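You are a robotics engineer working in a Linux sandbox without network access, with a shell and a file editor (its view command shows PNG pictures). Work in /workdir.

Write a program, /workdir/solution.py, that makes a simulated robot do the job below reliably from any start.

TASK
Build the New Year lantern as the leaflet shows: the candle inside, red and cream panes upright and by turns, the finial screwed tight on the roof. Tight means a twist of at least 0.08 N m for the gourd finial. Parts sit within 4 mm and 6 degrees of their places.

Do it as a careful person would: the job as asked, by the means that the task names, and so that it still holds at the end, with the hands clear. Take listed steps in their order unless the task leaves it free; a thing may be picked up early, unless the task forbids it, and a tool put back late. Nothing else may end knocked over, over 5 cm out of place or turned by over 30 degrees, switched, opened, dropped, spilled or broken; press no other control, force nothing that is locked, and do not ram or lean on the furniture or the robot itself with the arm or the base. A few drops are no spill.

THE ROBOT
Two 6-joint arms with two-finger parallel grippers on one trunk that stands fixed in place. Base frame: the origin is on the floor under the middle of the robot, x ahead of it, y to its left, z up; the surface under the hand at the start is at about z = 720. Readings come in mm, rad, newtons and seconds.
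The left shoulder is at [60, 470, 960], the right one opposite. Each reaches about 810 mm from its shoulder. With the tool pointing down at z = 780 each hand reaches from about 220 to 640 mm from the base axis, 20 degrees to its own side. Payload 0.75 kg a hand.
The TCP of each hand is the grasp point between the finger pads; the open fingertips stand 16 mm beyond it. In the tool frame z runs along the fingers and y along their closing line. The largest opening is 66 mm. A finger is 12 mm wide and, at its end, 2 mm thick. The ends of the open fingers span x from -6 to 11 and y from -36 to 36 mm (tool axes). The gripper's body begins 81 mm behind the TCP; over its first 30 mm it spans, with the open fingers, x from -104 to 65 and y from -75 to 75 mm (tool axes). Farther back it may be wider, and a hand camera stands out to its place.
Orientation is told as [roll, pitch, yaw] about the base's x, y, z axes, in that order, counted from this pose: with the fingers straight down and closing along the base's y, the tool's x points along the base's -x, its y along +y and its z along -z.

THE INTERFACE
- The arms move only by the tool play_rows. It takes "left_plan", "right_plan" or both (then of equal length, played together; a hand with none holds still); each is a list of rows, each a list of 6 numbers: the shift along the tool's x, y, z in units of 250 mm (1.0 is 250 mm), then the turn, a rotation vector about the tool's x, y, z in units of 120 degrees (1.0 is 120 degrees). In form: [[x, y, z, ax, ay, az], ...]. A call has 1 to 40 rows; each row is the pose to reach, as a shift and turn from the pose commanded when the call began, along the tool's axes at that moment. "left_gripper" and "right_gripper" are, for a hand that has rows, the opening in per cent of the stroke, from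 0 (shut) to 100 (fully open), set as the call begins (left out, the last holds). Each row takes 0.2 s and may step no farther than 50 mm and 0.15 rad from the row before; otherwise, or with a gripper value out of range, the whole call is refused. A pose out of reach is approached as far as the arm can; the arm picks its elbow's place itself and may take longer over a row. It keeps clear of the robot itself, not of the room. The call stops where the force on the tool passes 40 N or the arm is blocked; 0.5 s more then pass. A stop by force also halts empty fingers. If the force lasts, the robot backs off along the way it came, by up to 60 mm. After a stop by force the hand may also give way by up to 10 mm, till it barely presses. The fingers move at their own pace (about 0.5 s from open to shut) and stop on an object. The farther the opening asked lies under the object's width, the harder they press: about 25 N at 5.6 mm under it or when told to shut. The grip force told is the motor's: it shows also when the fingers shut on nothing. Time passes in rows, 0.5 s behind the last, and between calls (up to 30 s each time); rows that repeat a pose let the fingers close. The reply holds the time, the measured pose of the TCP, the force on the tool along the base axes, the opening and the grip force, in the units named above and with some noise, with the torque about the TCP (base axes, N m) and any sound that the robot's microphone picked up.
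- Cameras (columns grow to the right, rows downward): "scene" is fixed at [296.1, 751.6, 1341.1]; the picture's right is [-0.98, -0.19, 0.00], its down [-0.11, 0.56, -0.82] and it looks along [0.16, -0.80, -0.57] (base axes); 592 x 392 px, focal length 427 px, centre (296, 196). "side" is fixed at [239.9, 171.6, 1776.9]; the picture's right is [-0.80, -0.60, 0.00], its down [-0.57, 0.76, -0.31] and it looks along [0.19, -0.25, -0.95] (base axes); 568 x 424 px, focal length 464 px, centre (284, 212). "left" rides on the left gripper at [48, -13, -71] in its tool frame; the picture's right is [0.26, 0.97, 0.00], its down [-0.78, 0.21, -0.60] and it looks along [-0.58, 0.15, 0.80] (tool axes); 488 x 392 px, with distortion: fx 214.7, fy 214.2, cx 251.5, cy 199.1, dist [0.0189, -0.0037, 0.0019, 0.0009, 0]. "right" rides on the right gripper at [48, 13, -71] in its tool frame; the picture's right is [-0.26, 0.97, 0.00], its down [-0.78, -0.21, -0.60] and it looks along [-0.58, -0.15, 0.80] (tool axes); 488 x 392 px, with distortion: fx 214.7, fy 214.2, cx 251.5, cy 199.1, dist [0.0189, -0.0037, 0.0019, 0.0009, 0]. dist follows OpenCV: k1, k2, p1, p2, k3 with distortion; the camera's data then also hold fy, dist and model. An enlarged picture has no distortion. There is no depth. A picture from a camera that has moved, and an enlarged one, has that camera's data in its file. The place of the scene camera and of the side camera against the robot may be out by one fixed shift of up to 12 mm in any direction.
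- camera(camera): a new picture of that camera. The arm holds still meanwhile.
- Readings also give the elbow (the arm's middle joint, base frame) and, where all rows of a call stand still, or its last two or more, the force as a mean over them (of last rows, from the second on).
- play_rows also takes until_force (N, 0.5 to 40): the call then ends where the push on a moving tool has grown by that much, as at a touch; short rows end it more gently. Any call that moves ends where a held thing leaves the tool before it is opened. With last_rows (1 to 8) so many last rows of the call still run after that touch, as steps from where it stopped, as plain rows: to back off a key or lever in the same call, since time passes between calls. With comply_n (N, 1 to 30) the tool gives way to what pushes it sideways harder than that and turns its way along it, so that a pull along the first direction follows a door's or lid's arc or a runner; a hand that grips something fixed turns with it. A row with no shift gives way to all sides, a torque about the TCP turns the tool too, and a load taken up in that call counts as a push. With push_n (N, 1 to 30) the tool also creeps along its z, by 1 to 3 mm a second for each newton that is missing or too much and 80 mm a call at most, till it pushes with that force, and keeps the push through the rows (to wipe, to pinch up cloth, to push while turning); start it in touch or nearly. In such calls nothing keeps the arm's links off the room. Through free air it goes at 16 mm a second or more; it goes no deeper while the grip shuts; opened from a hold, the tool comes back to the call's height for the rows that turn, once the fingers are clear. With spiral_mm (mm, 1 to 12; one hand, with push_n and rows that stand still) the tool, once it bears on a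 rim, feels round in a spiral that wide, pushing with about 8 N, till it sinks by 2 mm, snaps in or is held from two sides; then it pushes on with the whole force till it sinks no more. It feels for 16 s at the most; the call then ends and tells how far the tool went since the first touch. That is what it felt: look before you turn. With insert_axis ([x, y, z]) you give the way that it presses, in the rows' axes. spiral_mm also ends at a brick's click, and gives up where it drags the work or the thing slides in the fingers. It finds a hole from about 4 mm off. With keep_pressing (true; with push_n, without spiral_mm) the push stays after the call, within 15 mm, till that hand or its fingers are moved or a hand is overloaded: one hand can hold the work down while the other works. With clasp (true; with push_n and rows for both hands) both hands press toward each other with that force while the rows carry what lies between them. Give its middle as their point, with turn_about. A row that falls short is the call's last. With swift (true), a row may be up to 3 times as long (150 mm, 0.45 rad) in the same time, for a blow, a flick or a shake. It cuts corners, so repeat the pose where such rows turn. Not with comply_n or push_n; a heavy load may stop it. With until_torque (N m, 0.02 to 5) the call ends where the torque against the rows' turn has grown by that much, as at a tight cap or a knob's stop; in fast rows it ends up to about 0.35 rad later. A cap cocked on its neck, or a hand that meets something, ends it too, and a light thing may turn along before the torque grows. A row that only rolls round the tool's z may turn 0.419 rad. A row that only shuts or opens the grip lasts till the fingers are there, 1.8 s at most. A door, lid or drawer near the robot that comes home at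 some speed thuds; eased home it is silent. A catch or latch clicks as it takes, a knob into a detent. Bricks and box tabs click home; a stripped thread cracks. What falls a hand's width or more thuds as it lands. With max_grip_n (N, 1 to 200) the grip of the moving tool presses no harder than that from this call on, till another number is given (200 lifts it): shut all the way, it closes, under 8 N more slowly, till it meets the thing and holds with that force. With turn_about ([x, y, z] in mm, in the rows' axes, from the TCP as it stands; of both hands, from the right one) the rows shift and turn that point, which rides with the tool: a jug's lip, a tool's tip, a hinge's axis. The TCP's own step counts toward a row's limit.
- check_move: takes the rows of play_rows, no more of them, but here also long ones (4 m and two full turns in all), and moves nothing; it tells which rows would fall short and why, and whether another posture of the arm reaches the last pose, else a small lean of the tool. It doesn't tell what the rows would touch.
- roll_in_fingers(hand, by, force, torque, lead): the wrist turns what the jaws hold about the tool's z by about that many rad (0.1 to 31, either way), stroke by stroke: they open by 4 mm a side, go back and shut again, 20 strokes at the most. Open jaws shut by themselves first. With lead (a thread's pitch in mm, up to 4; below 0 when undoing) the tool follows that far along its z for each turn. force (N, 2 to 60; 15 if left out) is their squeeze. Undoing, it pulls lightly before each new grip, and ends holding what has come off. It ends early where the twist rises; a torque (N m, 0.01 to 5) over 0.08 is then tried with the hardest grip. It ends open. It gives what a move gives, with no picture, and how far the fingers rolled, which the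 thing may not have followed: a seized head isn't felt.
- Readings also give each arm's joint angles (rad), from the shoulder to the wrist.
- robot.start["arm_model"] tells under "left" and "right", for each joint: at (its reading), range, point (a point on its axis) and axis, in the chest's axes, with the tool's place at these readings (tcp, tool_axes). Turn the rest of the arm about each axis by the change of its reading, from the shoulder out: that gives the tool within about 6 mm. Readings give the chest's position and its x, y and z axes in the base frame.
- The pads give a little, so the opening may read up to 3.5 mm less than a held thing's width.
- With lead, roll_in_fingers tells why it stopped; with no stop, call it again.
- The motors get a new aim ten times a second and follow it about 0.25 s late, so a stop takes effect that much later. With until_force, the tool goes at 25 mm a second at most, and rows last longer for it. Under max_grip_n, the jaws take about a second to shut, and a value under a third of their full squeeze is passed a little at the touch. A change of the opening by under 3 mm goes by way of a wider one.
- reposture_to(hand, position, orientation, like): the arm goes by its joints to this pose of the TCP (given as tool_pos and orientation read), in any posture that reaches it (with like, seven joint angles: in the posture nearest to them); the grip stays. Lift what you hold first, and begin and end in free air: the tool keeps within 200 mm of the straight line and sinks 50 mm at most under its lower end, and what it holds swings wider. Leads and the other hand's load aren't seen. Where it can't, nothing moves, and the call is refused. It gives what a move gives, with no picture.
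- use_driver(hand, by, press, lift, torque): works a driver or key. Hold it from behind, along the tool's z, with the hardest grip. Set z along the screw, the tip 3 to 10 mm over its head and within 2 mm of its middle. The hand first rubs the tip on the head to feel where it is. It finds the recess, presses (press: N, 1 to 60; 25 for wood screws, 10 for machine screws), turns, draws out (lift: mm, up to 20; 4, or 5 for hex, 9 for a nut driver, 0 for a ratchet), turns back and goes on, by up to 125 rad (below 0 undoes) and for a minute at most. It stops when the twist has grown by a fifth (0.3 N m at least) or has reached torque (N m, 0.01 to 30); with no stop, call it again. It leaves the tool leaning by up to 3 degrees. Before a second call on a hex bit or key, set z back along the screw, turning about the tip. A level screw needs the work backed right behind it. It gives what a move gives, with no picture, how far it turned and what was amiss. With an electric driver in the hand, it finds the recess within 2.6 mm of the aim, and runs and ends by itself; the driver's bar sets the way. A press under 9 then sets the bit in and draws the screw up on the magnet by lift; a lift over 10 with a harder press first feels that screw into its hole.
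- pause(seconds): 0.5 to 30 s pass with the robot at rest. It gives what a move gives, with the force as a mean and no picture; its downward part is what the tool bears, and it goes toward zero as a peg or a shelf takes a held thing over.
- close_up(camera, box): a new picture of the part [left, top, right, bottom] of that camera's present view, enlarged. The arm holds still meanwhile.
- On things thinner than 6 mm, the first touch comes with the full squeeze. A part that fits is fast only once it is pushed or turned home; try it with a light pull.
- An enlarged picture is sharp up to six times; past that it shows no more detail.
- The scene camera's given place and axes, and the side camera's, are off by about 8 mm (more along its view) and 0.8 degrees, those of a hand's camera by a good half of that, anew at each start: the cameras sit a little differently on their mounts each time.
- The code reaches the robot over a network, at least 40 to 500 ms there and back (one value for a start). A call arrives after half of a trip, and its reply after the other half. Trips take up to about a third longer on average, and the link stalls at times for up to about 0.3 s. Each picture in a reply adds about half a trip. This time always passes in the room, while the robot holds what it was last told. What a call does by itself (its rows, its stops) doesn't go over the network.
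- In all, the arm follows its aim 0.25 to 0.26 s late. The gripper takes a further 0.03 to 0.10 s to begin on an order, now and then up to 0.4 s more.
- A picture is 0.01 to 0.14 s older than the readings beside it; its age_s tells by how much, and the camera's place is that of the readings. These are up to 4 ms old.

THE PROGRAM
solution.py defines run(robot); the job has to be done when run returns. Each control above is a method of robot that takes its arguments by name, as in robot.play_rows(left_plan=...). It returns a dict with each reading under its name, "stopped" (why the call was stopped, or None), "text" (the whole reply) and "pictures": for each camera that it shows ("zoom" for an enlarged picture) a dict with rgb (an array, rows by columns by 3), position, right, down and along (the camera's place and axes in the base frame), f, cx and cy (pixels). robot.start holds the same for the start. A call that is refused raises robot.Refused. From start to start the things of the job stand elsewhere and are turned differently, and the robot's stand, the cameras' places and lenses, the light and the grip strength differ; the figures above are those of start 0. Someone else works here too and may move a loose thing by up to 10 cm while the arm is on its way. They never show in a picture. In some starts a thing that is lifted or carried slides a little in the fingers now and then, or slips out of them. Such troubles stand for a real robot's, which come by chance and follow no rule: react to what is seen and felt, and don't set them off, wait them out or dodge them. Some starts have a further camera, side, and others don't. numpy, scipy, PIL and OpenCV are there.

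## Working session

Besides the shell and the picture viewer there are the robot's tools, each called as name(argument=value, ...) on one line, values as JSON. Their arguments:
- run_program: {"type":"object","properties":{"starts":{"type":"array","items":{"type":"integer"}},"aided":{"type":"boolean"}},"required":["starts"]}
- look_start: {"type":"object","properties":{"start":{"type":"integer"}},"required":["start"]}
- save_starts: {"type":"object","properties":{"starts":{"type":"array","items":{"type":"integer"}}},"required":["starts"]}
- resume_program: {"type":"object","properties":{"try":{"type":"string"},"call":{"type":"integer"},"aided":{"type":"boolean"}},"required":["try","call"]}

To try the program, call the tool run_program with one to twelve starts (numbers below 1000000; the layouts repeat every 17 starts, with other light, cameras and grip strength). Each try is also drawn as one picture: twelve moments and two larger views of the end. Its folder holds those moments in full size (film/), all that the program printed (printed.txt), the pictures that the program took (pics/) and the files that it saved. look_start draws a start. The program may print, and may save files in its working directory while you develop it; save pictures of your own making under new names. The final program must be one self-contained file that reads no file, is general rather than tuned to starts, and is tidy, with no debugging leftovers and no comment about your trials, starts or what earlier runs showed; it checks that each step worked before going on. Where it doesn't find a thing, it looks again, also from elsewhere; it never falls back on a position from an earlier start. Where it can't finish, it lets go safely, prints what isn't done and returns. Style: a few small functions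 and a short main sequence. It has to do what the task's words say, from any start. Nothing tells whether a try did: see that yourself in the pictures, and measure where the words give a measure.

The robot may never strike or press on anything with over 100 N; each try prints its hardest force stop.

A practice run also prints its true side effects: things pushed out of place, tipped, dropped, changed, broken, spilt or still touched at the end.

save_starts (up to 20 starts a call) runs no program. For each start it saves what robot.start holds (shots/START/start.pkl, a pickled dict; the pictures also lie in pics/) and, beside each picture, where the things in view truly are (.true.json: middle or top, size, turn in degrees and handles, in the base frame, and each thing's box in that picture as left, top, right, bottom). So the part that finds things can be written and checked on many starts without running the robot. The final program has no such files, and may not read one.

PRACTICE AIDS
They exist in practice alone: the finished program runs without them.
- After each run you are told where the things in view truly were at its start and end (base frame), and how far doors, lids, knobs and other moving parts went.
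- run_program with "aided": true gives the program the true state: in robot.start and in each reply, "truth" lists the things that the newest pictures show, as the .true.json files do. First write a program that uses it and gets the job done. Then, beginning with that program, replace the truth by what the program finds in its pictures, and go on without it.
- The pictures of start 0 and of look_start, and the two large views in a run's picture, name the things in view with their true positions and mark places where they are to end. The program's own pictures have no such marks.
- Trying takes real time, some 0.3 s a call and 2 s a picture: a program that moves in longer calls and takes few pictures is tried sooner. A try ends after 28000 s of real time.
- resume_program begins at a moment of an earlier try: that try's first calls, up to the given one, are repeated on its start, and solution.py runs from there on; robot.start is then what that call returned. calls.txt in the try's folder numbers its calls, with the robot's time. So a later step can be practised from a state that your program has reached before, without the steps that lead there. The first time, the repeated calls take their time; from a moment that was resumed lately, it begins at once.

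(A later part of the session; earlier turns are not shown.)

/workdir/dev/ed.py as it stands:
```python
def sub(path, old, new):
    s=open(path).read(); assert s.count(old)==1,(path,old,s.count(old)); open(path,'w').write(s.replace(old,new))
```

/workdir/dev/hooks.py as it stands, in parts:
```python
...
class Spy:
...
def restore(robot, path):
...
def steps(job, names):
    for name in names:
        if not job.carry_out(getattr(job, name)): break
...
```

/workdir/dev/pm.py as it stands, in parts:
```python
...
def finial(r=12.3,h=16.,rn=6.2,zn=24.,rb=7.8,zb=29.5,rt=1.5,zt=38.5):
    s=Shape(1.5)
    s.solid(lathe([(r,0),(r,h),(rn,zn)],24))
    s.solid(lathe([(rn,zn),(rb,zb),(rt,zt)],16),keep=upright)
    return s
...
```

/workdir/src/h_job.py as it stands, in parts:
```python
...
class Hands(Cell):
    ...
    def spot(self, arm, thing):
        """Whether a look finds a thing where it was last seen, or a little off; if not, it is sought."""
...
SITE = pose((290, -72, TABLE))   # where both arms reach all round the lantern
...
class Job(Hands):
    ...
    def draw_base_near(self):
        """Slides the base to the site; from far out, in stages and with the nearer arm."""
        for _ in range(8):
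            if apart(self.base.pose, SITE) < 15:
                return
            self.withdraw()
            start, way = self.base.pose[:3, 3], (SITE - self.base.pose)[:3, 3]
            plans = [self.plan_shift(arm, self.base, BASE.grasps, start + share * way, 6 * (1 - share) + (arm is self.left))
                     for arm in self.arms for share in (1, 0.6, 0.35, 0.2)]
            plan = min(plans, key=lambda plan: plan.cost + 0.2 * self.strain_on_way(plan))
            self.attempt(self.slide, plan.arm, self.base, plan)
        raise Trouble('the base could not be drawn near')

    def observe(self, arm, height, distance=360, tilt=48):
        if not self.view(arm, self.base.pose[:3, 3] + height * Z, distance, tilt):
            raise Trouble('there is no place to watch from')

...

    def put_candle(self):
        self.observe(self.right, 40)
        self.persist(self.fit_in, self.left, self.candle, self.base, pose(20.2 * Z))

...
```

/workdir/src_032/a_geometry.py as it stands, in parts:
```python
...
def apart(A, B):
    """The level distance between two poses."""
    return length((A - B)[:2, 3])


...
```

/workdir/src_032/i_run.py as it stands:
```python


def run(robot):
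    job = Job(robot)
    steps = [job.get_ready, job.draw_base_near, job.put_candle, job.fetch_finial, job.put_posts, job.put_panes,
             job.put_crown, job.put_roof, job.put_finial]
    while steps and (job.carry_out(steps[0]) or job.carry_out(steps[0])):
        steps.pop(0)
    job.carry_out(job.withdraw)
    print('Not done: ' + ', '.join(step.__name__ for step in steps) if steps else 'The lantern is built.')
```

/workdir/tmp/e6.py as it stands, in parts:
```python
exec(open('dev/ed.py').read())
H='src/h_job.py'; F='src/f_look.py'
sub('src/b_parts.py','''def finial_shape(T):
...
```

```bash
cd /workdir; sed -n '/STEP put_finial/,$p' runs/032_start48/log.txt | grep "FINIAL on\|roll\|STOPPED" | sed -n '16,200p' | cut -c1-200 | awk '{$1=$1};1' | head -80; cat dev/t_tight.py
```

```text
[608 1296 2119] roll 5.39 q6 -2.691 -> 2.685 lag 14.6 torque [0.29, -0.08, 0.04] force [-4.7, -11.1, 5.8] w 13.8 grip 19.8
[612 1299 2131] FINIAL on roof [ 0.03 0.03 71.38] lean 0.2 hand [ -1.34 -0.06 111.88] roof [0.8 0.2 0.2] [ -0.1 -0. -179.9] base yaw 30.0
[613 1306 2135] roll -5.38 q6 2.684 -> -2.686 lag -12.8 torque [0.12, -0.12, 0.02] force [0.9, 0.6, -2.5] w 35.9 grip 0.1
[616 1310 2138] roll 0.03 q6 -2.690 -> -2.672 lag 12.2 torque [0.04, -0.05, 0.02] force [1.6, 1.1, -1.3] w 35.9 grip 0.0
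[620 1315 2143] roll 0.03 q6 -2.672 -> -2.639 lag 9.4 torque [-0.08, -0.03, 0.03] force [-1.1, -0.8, -1.9] w 35.9 grip 0.0
[624 1321 2148] roll 0.03 q6 -2.639 -> -2.607 lag 7.2 torque [-0.24, 0.22, -0.02] force [3.5, 6.3, 0.9] w 35.9 grip 0.0
[628 1326 2152] roll 0.03 q6 -2.607 -> -2.572 lag 1.9 torque [0.24, -0.24, 0.04] force [-4.4, -9.8, -5.5] w 35.9 grip 0.0
[634 1342 2188] roll 1.60 q6 -2.570 -> -0.978 lag 7.7 torque [0.32, 0.09, 0.03] force [2.3, 3.2, 20.2] w 14.3 grip 20.1
[635 1347 2211] roll 1.60 q6 -0.978 -> 0.624 lag 5.8 torque [0.08, 0.24, 0.03] force [2.8, 4.0, 21.4] w 14.3 grip 20.0
[636 1352 2229] roll 1.60 q6 0.624 -> 2.221 lag 9.3 torque [-0.1, 0.28, -0.02] force [2.9, 6.5, 22.7] w 14.3 grip 19.7
[640 1356 2242] FINIAL on roof [-0.01 -0. 70.54] lean 0.2 hand [ -1.64 0.56 109.13] roof [0.8 0.4 0.1] [ -0.1 -0. -179.9] base yaw 29.9
[641 1361 2246] roll -4.92 q6 2.222 -> -2.692 lag -9.9 torque [-0.22, 0.08, -0.01] force [1.4, 3.3, 1.2] w 36.4 grip 0.0
[644 1366 2252] roll 0.03 q6 -2.689 -> -2.663 lag 1.4 torque [0.33, -0.1, 0.07] force [-1.9, -4.0, -3.1] w 36.4 grip 0.0
[648 1371 2257] roll 0.03 q6 -2.663 -> -2.635 lag 4.0 torque [0.21, -0.21, 0.05] force [-2.6, -4.0, -4.6] w 36.4 grip 0.1
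[652 1377 2262] roll 0.03 q6 -2.635 -> -2.599 lag -2.2 torque [-0.18, 0.04, -0.03] force [4.7, 7.7, 1.4] w 36.4 grip 0.0
[656 1382 2267] roll 0.03 q6 -2.599 -> -2.579 lag 7.7 torque [0.27, -0.26, 0.05] force [-4.1, -4.5, -4.2] w 36.4 grip 0.1
[662 1399 2313] roll 1.60 q6 -2.571 -> -0.977 lag 5.2 torque [0.46, 0.02, 0.05] force [0.0, -0.4, 18.0] w 14.0 grip 20.3
[663 1404 2333] roll 1.60 q6 -0.977 -> 0.620 lag 8.0 torque [0.3, -0.04, 0.06] force [0.0, -0.3, 18.7] w 14.0 grip 20.1
[664 1409 2353] roll 1.60 q6 0.620 -> 2.219 lag 8.4 torque [0.01, 0.19, 0.06] force [4.5, 7.4, 24.0] w 14.0 grip 20.3
[668 1412 2367] FINIAL on roof [-0.01 -0.02 69.91] lean 0.1 hand [ -0.97 -0.84 107.95] roof [0.9 0.4 0.1] [ -0.1 -0. -179.8] base yaw 29.9
[669 1418 2371] roll -4.92 q6 2.221 -> -2.688 lag -13.1 torque [0.29, -0.13, -0.01] force [-0.4, -2.4, -4.0] w 36.1 grip 0.0
[673 1424 2377] roll 0.03 q6 -2.686 -> -2.662 lag 3.3 torque [0.32, -0.07, 0.01] force [-1.4, -2.6, -1.9] w 36.1 grip 0.0
[677 1430 2384] roll 0.03 q6 -2.662 -> -2.636 lag 7.4 torque [0.14, -0.14, 0.03] force [-1.0, -2.5, -2.9] w 36.1 grip 0.1
[681 1435 2389] roll 0.03 q6 -2.636 -> -2.604 lag 5.7 torque [0.24, -0.22, 0.06] force [-1.7, -2.4, -1.5] w 36.1 grip 0.1
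[685 1441 2394] roll 0.03 q6 -2.604 -> -2.573 lag 5.0 torque [-0.04, -0.07, 0.03] force [0.5, 0.4, 0.2] w 36.1 grip 0.2
[691 1453 2428] STOPPED play_rows stopped in row 9 (right hand): the torque grew by the amount asked; the commanded pose is now the measured one
[692 1454 2432] roll 1.60 q6 -2.566 -> -1.976 lag 1.8 torque [0.26, -0.26, 0.02] force [-3.2, -4.9, -0.6] w 14.0 grip 19.7
[694 1457 2441] roll 0.03 q6 -1.977 -> -1.960 lag 13.8 torque [0.43, 0.04, 0.13] force [2.1, 2.4, 26.4] w 14.0 grip 19.9
[698 1462 2462] roll 0.03 q6 -1.960 -> -1.930 lag 14.3 torque [-0.14, 0.29, 0.08] force [4.2, 7.8, 30.6] w 14.3 grip 19.9
[702 1468 2484] roll 0.03 q6 -1.930 -> -1.901 lag 15.3 torque [0.42, 0.1, 0.13] force [-1.0, -3.7, 25.1] w 14.3 grip 20.2
[706 1473 2506] roll 0.03 q6 -1.901 -> -1.866 lag 9.4 torque [0.46, 0.02, 0.12] force [-1.0, -3.1, 25.1] w 14.3 grip 20.0
[710 1479 2528] roll 0.03 q6 -1.866 -> -1.839 lag 12.7 torque [0.45, 0.0, 0.13] force [-1.9, -2.9, 24.5] w 14.3 grip 20.5
[714 1484 2551] roll 0.03 q6 -1.839 -> -1.809 lag 13.1 torque [0.32, 0.11, 0.13] force [2.4, 3.6, 28.0] w 14.3 grip 20.3
[718 1490 2570] roll 0.03 q6 -1.809 -> -1.781 lag 15.3 torque [-0.1, 0.33, 0.11] force [3.7, 7.6, 31.6] w 14.6 grip 20.4
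[722 1495 2590] roll 0.03 q6 -1.781 -> -1.746 lag 10.0 torque [-0.11, 0.35, 0.12] force [6.8, 13.6, 36.3] w 14.6 grip 19.8
[726 1501 2611] roll 0.03 q6 -1.746 -> -1.720 lag 13.9 torque [0.43, 0.02, 0.17] force [-2.1, -3.2, 25.3] w 14.6 grip 19.5
[730 1506 2632] roll 0.03 q6 -1.720 -> -1.690 lag 13.6 torque [0.44, 0.05, 0.19] force [-1.5, -3.3, 26.2] w 14.6 grip 19.8
[737 1514 2667] FINIAL on roof [ 0.06 -0.02 69.88] lean 0.1 hand [ -0.69 1.49 107.95] roof [0.9 0.6 0. ] [ -0.1 -0. -180. ] base yaw 29.5
[738 1518 2669] roll -1.01 q6 -1.686 -> -2.697 lag -7.0 torque [0.07, -0.12, 0.01] force [-0.6, 0.4, -1.1] w 35.6 grip 0.1
[740 1521 2672] roll 0.03 q6 -2.701 -> -2.672 lag 2.2 torque [0.1, -0.11, 0.03] force [-2.0, -2.8, -2.6] w 35.6 grip 0.1
[744 1526 2678] roll 0.03 q6 -2.672 -> -2.642 lag 2.3 torque [0.18, -0.21, 0.07] force [-2.3, -1.9, -2.1] w 35.6 grip 0.0
[748 1532 2683] roll 0.03 q6 -2.642 -> -2.612 lag 1.8 torque [-0.09, 0.12, 0.0] force [0.3, 0.9, 0.3] w 35.6 grip 0.0
[752 1537 2690] roll 0.03 q6 -2.612 -> -2.587 lag 7.1 torque [-0.17, 0.03, 0.03] force [3.2, 6.8, 2.8] w 35.6 grip 0.0
[758 1546 2714] STOPPED play_rows stopped in row 3 (right hand): the torque grew by the amount asked; the commanded pose is now the measured one
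[759 1547 2719] roll 1.60 q6 -2.584 -> -2.530 lag -1.3 torque [0.17, 0.04, 0.02] force [0.0, -0.8, -0.4] w 14.3 grip 19.7
[761 1550 2730] roll 0.03 q6 -2.528 -> -2.509 lag 9.6 torque [0.3, 0.18, 0.11] force [2.2, 5.0, 29.7] w 14.3 grip 19.5
[765 1556 2749] roll 0.03 q6 -2.509 -> -2.480 lag 10.6 torque [0.38, 0.11, 0.17] force [2.1, 3.5, 27.5] w 14.3 grip 20.6
[769 1561 2770] roll 0.03 q6 -2.480 -> -2.454 lag 14.5 torque [-0.01, 0.32, 0.14] force [4.8, 8.7, 32.6] w 14.3 grip 20.3
[773 1567 2791] roll 0.03 q6 -2.454 -> -2.422 lag 12.1 torque [0.42, 0.15, 0.14] force [1.8, 3.3, 29.8] w 14.3 grip 19.8
[777 1572 2812] roll 0.03 q6 -2.422 -> -2.391 lag 10.7 torque [0.5, 0.05, 0.15] force [-1.9, -3.6, 25.3] w 14.3 grip 20.2
[781 1578 2832] roll 0.03 q6 -2.391 -> -2.362 lag 11.7 torque [-0.11, 0.35, 0.11] force [5.3, 10.3, 33.5] w 14.6 grip 20.0
[785 1583 2853] roll 0.03 q6 -2.362 -> -2.330 lag 10.1 torque [0.49, 0.01, 0.17] force [-2.7, -5.7, 23.6] w 14.6 grip 20.0
[789 1589 2875] roll 0.03 q6 -2.330 -> -2.303 lag 13.2 torque [0.48, 0.0, 0.19] force [-2.6, -4.0, 25.5] w 14.6 grip 20.1
[793 1594 2896] roll 0.03 q6 -2.303 -> -2.272 lag 12.4 torque [-0.11, 0.24, 0.14] force [3.3, 7.5, 32.7] w 14.8 grip 20.2
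[800 1602 2930] FINIAL on roof [ 0.1 -0.03 69.99] lean 0.2 hand [ -1.18 0.52 107.59] roof [0.9 0.6 0. ] [ 0.1 0.1 179.9] base yaw 29.3
import sys,glob,re,numpy as np
for r in sorted(glob.glob('/workdir/runs/%s*'%sys.argv[1])):
    L=open(r+'/log.txt').read().split('\n'); H=[float(re.findall(r'-?\d+\.\d*',l.split('FINIAL on roof')[1])[2]) for l in L if 'FINIAL on roof' in l]
    tw=[(float(l.split(' w ')[1].split()[0]),float(re.findall(r'-?\d+\.\d*',l.split('torque')[1])[2]),float(l.split('lag')[1].split()[0]),float(l.split('grip')[1])) for l in L if 'roll 0.03' in l]
    i=max(k for k,t in enumerate(tw) if t[0]>30)
    print(r[-7:],'H',H,'idle',[t[1] for t in tw[i-3:i+1]],'load',[t[1] for t in tw[i+1:]],'lag',[round(t[2]) for t in tw[i-1:]],'grip',tw[-1][3])
```

```bash
cd /workdir; cat dev/x_fall.py dev/x_main.py dev/build.py; sed -n '516,521p' runs/032_start50/calls.txt | cut -c1-150; cat > dev/x_near.py <<'E'
STATE = '/workdir/runs/032_start50/state_518.pkl'
def run(robot):
    job = restore(Spy(robot), STATE)
    steps(job, ['put_finial', 'withdraw'])
    print('done', job.finial.T[:3, 3])
E
python3 dev/build.py dev/hooks.py dev/x_near.py
```

```text
STATE='/workdir/runs/028_start23/state_101.pkl'
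def recover(self):
    arm = self.left; arm.held = None; self.finial.hang(None); self.find_again(arm, self.finial); self.fetch_finial()
    print('recovered', _N[0], self.finial.pose[:3, 3])
SPOTS = [(470, -40, 0), (500, 40, 30), (450, -110, -40), (420, 40, 10)]
def topple(self):
    arm, finial = self.right, self.finial; x, y, turn = SPOTS.pop(0)
    self.withdraw()
    assert any(self.take(arm, finial, self.plan_grasp(arm, finial, FROM_ABOVE, [finial.pose], 20)) for _ in range(3))
    self.travel(arm, arm.radial(np.array([x, y, 775.]), 58 * DEG, turn * DEG))
    arm.held = None; finial.hang(None); arm.grip(50); log('DROPPED', finial.pose[:3, 3])
    self.find_again(arm, finial); print('dropped', finial.pose[:3, 3], finial.kind is FALLEN, _N[0])
    self.fetch_finial(); print('recovered', _N[0], self.finial.pose[:3, 3])
Job.recover, Job.topple = recover, topple
def run(robot):
    job = restore(Spy(robot), STATE)
    steps(job, ['recover', 'topple', 'topple', 'topple', 'topple', 'withdraw'])

_run, _Job = run, Job
def run(robot):
    spy = Spy(robot); st = dict(robot.start); st['pictures'] = {k: dict(v, rgb=v['rgb'][:8, :8]) for k, v in st['pictures'].items()}; _START[0] = st
    _run(spy)
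"""build.py [extra dev files...] -> solution.py (src/*.py in order, then extras)"""
import sys,glob
parts=sorted(glob.glob('/workdir/src/*.py'))+sys.argv[1:]
open('/workdir/solution.py','w').write(''.join(open(p).read() for p in parts))
516 951.9 s close_up
517 956.8 s play_rows
518 961.5 s play_rows
519 993.0 s play_rows
```

resume_program(try="032_start50", call=518)

```text
start 50: the program ran to its end; ended at 1325 s after 178 calls; force stops 0; side effects: none; picture: runs/033_start50/film.png
truly, at the start (base frame, mm): lantern base middle [343.0, -11.0, 739.0], turned 163.0 degrees; lantern post middle [450.0, 465.0, 798.0], turned -90.0 degrees; lantern post middle [450.0, 425.0, 798.0], turned -90.0 degrees; lantern post middle [450.0, 385.0, 798.0], turned -90.0 degrees; lantern post middle [450.0, 345.0, 798.0], turned -90.0 degrees; lantern post middle [450.0, 305.0, 798.0], turned -90.0 degrees; lantern post middle [450.0, 265.0, 798.0], turned -90.0 degrees; lantern crown middle [605.0, 395.0, 742.0], turned -90.0 degrees; battery candle middle [520.0, 270.0, 761.0], turned -90.0 degrees; red lantern pane middle [442.0, -183.0, 787.0], turned -90.0 degrees; cream lantern pane middle [442.0, -347.0, 787.0], turned -90.0 degrees; red lantern pane middle [442.0, -265.0, 787.0], turned -90.0 degrees; cream lantern pane middle [495.0, -183.0, 787.0], turned -90.0 degrees; red lantern pane middle [495.0, -347.0, 787.0], turned -90.0 degrees; cream lantern pane middle [495.0, -265.0, 787.0], turned -90.0 degrees; lantern roof middle [627.0, -307.0, 765.0], turned -166.0 degrees
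truly, at the end (base frame, mm): lantern base middle [290.0, -71.0, 739.0], turned 166.0 degrees; lantern post middle [271.0, -3.0, 813.0], turned -154.0 degrees; lantern post middle [222.0, -54.0, 813.0], turned 119.0 degrees; lantern post middle [339.0, -21.0, 813.0], turned 168.0 degrees; lantern post middle [241.0, -121.0, 813.0], turned 149.0 degrees; lantern post middle [358.0, -88.0, 813.0], turned 169.0 degrees; lantern post middle [309.0, -138.0, 813.0], turned 151.0 degrees; lantern crown middle [289.0, -72.0, 877.0], turned -134.0 degrees; battery candle middle [290.0, -71.0, 776.0], turned -30.0 degrees; red lantern pane middle [305.0, -12.0, 802.0], turned 166.0 degrees; cream lantern pane middle [246.0, -29.0, 802.0], turned -134.0 degrees; red lantern pane middle [333.0, -113.0, 802.0], turned -134.0 degrees; cream lantern pane middle [348.0, -55.0, 802.0], turned -74.0 degrees; red lantern pane middle [231.0, -87.0, 802.0], turned -74.0 degrees; cream lantern pane middle [275.0, -129.0, 802.0], turned -14.0 degrees; lantern roof middle [289.0, -72.0, 918.0], turned -134.0 degrees
done [ 0.05  0.26 70.1 ]
```

```bash
cd /workdir; grep -v "move \|measure\|roll\|thing " runs/033_start50/log.txt | cut -c1-190 | head -32; python3 dev/build.py dev/hooks.py dev/x_main.py; python3 dev/smoke.py 3 | tail -3
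```

```text
[518 0 1238] STEP put_finial
[519 963 1240]   travel r [ 300. -380. 1030.] err [ 0.5  0.1 -0.5] [ 0.  -0.2  0. ] q [ 0.38 -0.43  2.1  -0.01  1.01  0.04] cpu 0.0
[519 963 1272] TAKE finial16 at [402.65 -42.05 723.03] cost 5.54
[519 963 1272]   plan r tilt 38 z 11 q [ 0.66  1.25  0.85  0.7   1.23 -2.  ] goal [ 468.9  -118.09  720.  ] [ 0.47  1.19  0.98  0.74  1.13 -2.01]
[521 1006 1311]   travel r [405. -45. 796.] err [ 1.  -0.2 -0.9] [-0.1  0.  -0.1] q [ 0.68  1.15  0.88  0.68  1.26 -1.92] cpu 3.2
[524 1010 1317]    steer r finial16 True before [ 0.3  0.6 -0. ] [-0.1 -0.1 -0.1] after [ 0.2  0.7 -1.4] [-0.1 -0.1 -0.1]
[524 1010 1317]   steered True
[525 1011 1319]   grip r 0 width 24.0 force 28.3 moved [ 0.2 -0.7 -0.2] [0.2 0.1 0. ]
[528 1017 1329]   travel r [ 471. -122.  782.] err [0.8 1.4 2.5] [-0.2  0.1 -0. ] q [ 0.5   1.11  1.02  0.7   1.13 -1.93] cpu 0.2
[531 1023 1338]   grip r 42 width 42.0 force 0.1 moved [0.2 0.4 0.2] [-0.1 -0.1 -0.2]
[533 1034 1351]   travel r [ 400. -170.  935.] err [-0.7  0.3 -0.8] [ 0.1 -0.2  0.2] q [ 0.74  0.38  1.6  -0.02  0.82  0.05] cpu 0.4
[535 1039 1357]   travel r [ 300. -380. 1030.] err [-0.9  1.3 -0.6] [-0.2 -0.2 -0.2] q [ 0.38 -0.43  2.1  -0.01  1.01  0.03] cpu 0.1
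[536 1044 1363]   travel l [ 205.  131. 1086.] err [-0.4 -0.5 -0.9] [ 0.1 -0.1 -0.1] q [-1.17 -0.24  1.93  0.04  0.67  0.  ] cpu 0.1
[536 1044 1363] TAKE finial16 at [ 467.95 -117.01  721.96] cost 0.52
[536 1044 1363]   plan r tilt 0 z 10 q [ 0.71  1.13  0.94 -0.01  1.06  1.5 ] goal [290.91 -74.11 953.62] [ 1.05  0.56  1.16 -0.01  1.42  0.  ]
[537 1052 1371]   travel r [ 468. -117.  796.] err [-0.4  0.7 -1.1] [ 0.   0.1 -0.1] q [ 0.73  1.04  0.94 -0.01  1.14  1.52] cpu 0.2
[540 1055 1377]    steer r finial16 True before [-0.   0.2  0.8] [ 0.  -0.  -0.1] after [-0.2  0.3 -0.1] [ 0.1  0.  -0.1]
[540 1055 1377]   steered True
[541 1057 1379]   grip r 0 width 23.6 force 28.2 moved [-0.1  0.2 -0.1] [-0.1  0.1 -0. ]
[545 1071 1401]   travel r [291. -73. 992.] err [ 0.  -0.  -0.1] [ 0.2 -0.1  0. ] q [ 1.06  0.57  1.09 -0.02  1.48  0.03] cpu 0.9
[550 1074 1412]    steer r roof15 True before [0.2 0.6 0.7] [ 0.  -0.   0.2] after [0.1 0.7 0.6] [0.1 0.1 0.1]
[550 1074 1412]   steered True
[552 1078 1421]     grip bear 8 moved [ 0.  -0.1  0.3] [-0. -0.  0.] force [1.4, 1.6, 12.2] torque [0.02, 0.05, 0.01] w 23.6
[554 1082 1434]     grip bear 0 moved [ 0.5 -0.  -0.2] [0.1 0.1 0.1] force [-1.0, -0.8, -2.7] torque [-0.08, -0.11, 0.0] w 23.2
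[555 1084 1437]   grip r 36 width 36.4 force 0.0 moved [-0.2  0.2 -0. ] [-0.1 -0.  -0. ]
[557 1084 1441] FINIAL on roof [-0.23 -0.1  75.7 ] lean 0.4 hand [-0.26  0.18 96.45] roof [-0.1 -0.6  0.5] [-0.3 -0.1 59.7] base yaw 44.8
[560 1091 1450]   grip r 0 width 14.0 force 28.0 moved [ 0.1 -0.1  0.2] [-0. -0.  0.]
[561 1092 1456]     grip bear 10 moved [0.1 0.2 0.1] [-0.   0.1  0. ] force [0.0, -2.5, 11.5] torque [0.13, 0.05, -0.02] w 14.0
[563 1098 1476]     grip bear 0 moved [-0.  -0.2 -0.2] [-0.  -0.   0.1] force [-2.7, -5.2, 0.7] torque [0.31, -0.24, -0.01] w 14.0
[564 1099 1478]   grip r 36 width 36.0 force 0.0 moved [ 0.3  0.2 -0. ] [ 0.  0. -0.]
[566 1099 1483] FINIAL on roof [-0.14  0.07 74.81] lean 0.3 hand [  0.67   0.54 117.03] roof [-0.2 -0.9  0.5] [-0.3  0.  59.6] base yaw 45.0
[569 1107 1492]   grip r 0 width 14.0 force 28.0 moved [-0.2 -0.  -0.1] [-0.2 -0.1  0. ]
The lantern is built.
{'repo': 3, 'rows': 298, 'cam': 10, 'pause': 30} [223]
```

```bash
cd /workdir; python3 - <<'E'
exec(open('dev/ed.py').read())
sub('src/h_job.py','''            if apart(self.base.pose, SITE) < 15:
                return
''','''            if apart(self.base.pose, SITE) < 15:
                self.observe(self.right, 40)
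                if self.spot(self.right, self.base):
                    return
''')
sub('src/h_job.py','''    def put_candle(self):
        self.observe(self.right, 40)
''','''    def put_candle(self):
        self.draw_base_near()
''')
sub('src/i_run.py','''job.get_ready, job.draw_base_near, job.put_candle, job.fetch_finial, job.put_posts, job.put_panes,
             job.put_crown,''','''job.get_ready, job.put_candle, job.fetch_finial, job.put_posts, job.put_panes,
             job.put_crown,''')
E
cat src/i_run.py; python3 dev/build.py dev/hooks.py dev/x_main.py; python3 dev/smoke.py 5 | tail -3; (timeout 400 python3 dev/t_plan.py 0 2 4 6 8 10 12 14 16 > tmp/n1.txt 2>&1 & timeout 400 python3 dev/t_plan.py 1 3 5 7 9 11 13 15 > tmp/n2.txt 2>&1; wait); cat tmp/n1.txt tmp/n2.txt | grep -v "grasp\|travel" | cut -c1-230
```

```text
def run(robot):
    job = Job(robot)
    steps = [job.get_ready, job.put_candle, job.fetch_finial, job.put_posts, job.put_panes,
             job.put_crown, job.put_roof, job.put_finial]
    while steps and (job.carry_out(steps[0]) or job.carry_out(steps[0])):
        steps.pop(0)
    job.carry_out(job.withdraw)
    print('Not done: ' + ', '.join(step.__name__ for step in steps) if steps else 'The lantern is built.')
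The lantern is built.
{'repo': 3, 'rows': 299, 'cam': 9, 'pause': 30} [224]
0 ok rows 3462 cpu 30 {'base': 0.4, 'candle': 1.2, 'near candle': 25.0, 'finial': 3.5, 'near finial': 25.0, 'post': 0.9, 'near post': 25.0, 'red pane': 0.8, 'near red pane': 25.0, 'cream pane': 1.6, 'near cream pane': 25.0, 'crown
2 ok rows 3460 cpu 29 {'base': 0.8, 'candle': 0.8, 'near candle': 25.0, 'finial': 5.4, 'near finial': 25.0, 'post': 0.9, 'near post': 25.0, 'red pane': 1.4, 'near red pane': 25.0, 'cream pane': 0.8, 'near cream pane': 25.0, 'crown
4 ok rows 3445 cpu 32 {'base': 1.1, 'candle': 0.6, 'near candle': 25.0, 'finial': 2.9, 'near finial': 25.0, 'post': 1.1, 'near post': 25.0, 'red pane': 0.9, 'near red pane': 25.0, 'cream pane': 0.9, 'near cream pane': 25.0, 'crown
6 ok rows 3478 cpu 28 {'base': 0.4, 'candle': 1.2, 'near candle': 25.0, 'finial': 7.2, 'near finial': 25.0, 'post': 0.9, 'near post': 25.0, 'red pane': 0.8, 'near red pane': 25.0, 'cream pane': 1.6, 'near cream pane': 25.0, 'crown
8 ok rows 3447 cpu 29 {'base': 1.1, 'candle': 0.6, 'near candle': 25.0, 'finial': 2.9, 'near finial': 25.0, 'post': 1.1, 'near post': 25.0, 'red pane': 0.9, 'near red pane': 25.0, 'cream pane': 0.9, 'near cream pane': 25.0, 'crown
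10 ok rows 3446 cpu 28 {'base': 1.1, 'candle': 0.6, 'near candle': 25.0, 'finial': 2.0, 'near finial': 25.0, 'post': 1.1, 'near post': 25.0, 'red pane': 0.9, 'near red pane': 25.0, 'cream pane': 0.9, 'near cream pane': 25.0, 'crow
12 ok rows 3461 cpu 32 {'base': 0.4, 'candle': 1.2, 'near candle': 25.0, 'finial': 3.4, 'near finial': 25.0, 'post': 0.9, 'near post': 25.0, 'red pane': 0.8, 'near red pane': 25.0, 'cream pane': 1.6, 'near cream pane': 25.0, 'crow
14 ok rows 3468 cpu 31 {'base': 0.8, 'candle': 1.2, 'near candle': 25.0, 'finial': 2.9, 'near finial': 25.0, 'post': 0.9, 'near post': 25.0, 'red pane': 0.8, 'near red pane': 25.0, 'cream pane': 1.6, 'near cream pane': 25.0, 'crow
16 ok rows 3471 cpu 32 {'base': 0.7, 'candle': 0.6, 'near candle': 25.0, 'finial': 3.0, 'near finial': 25.0, 'post': 0.9, 'near post': 25.0, 'red pane': 1.7, 'near red pane': 25.0, 'cream pane': 0.7, 'near cream pane': 25.0, 'crow
1 ok rows 3448 cpu 29 {'base': 1.1, 'candle': 0.6, 'near candle': 25.0, 'finial': 1.9, 'near finial': 25.0, 'post': 1.1, 'near post': 25.0, 'red pane': 0.9, 'near red pane': 25.0, 'cream pane': 0.9, 'near cream pane': 25.0, 'crown
3 ok rows 3472 cpu 32 {'base': 0.4, 'candle': 1.2, 'near candle': 25.0, 'finial': 3.6, 'near finial': 25.0, 'post': 0.9, 'near post': 25.0, 'red pane': 0.8, 'near red pane': 25.0, 'cream pane': 1.7, 'near cream pane': 25.0, 'crown
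5 ok rows 3486 cpu 28 {'base': 0.7, 'candle': 0.8, 'near candle': 25.0, 'finial': 6.1, 'near finial': 25.0, 'post': 0.9, 'near post': 25.0, 'red pane': 0.8, 'near red pane': 25.0, 'cream pane': 1.8, 'near cream pane': 25.0, 'crown
7 ok rows 3489 cpu 27 {'base': 0.6, 'candle': 0.8, 'near candle': 25.0, 'finial': 2.0, 'near finial': 25.0, 'post': 0.9, 'near post': 25.0, 'red pane': 0.8, 'near red pane': 25.0, 'cream pane': 1.8, 'near cream pane': 25.0, 'crown
9 ok rows 3455 cpu 28 {'base': 0.7, 'candle': 0.8, 'near candle': 25.0, 'finial': 5.4, 'near finial': 25.0, 'post': 1.1, 'near post': 25.0, 'red pane': 1.4, 'near red pane': 10.8, 'cream pane': 0.8, 'near cream pane': 25.0, 'crown
11 ok rows 3472 cpu 29 {'base': 0.4, 'candle': 1.2, 'near candle': 25.0, 'finial': 3.6, 'near finial': 25.0, 'post': 0.9, 'near post': 25.0, 'red pane': 0.8, 'near red pane': 25.0, 'cream pane': 1.7, 'near cream pane': 25.0, 'crow
13 ok rows 3460 cpu 30 {'base': 0.8, 'candle': 0.8, 'near candle': 25.0, 'finial': 6.6, 'near finial': 25.0, 'post': 0.9, 'near post': 25.0, 'red pane': 1.4, 'near red pane': 25.0, 'cream pane': 0.8, 'near cream pane': 25.0, 'crow
15 ok rows 3470 cpu 29 {'base': 0.4, 'candle': 1.2, 'near candle': 25.0, 'finial': 2.7, 'near finial': 25.0, 'post': 0.9, 'near post': 25.0, 'red pane': 0.8, 'near red pane': 25.0, 'cream pane': 1.7, 'near cream pane': 25.0, 'crow
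```

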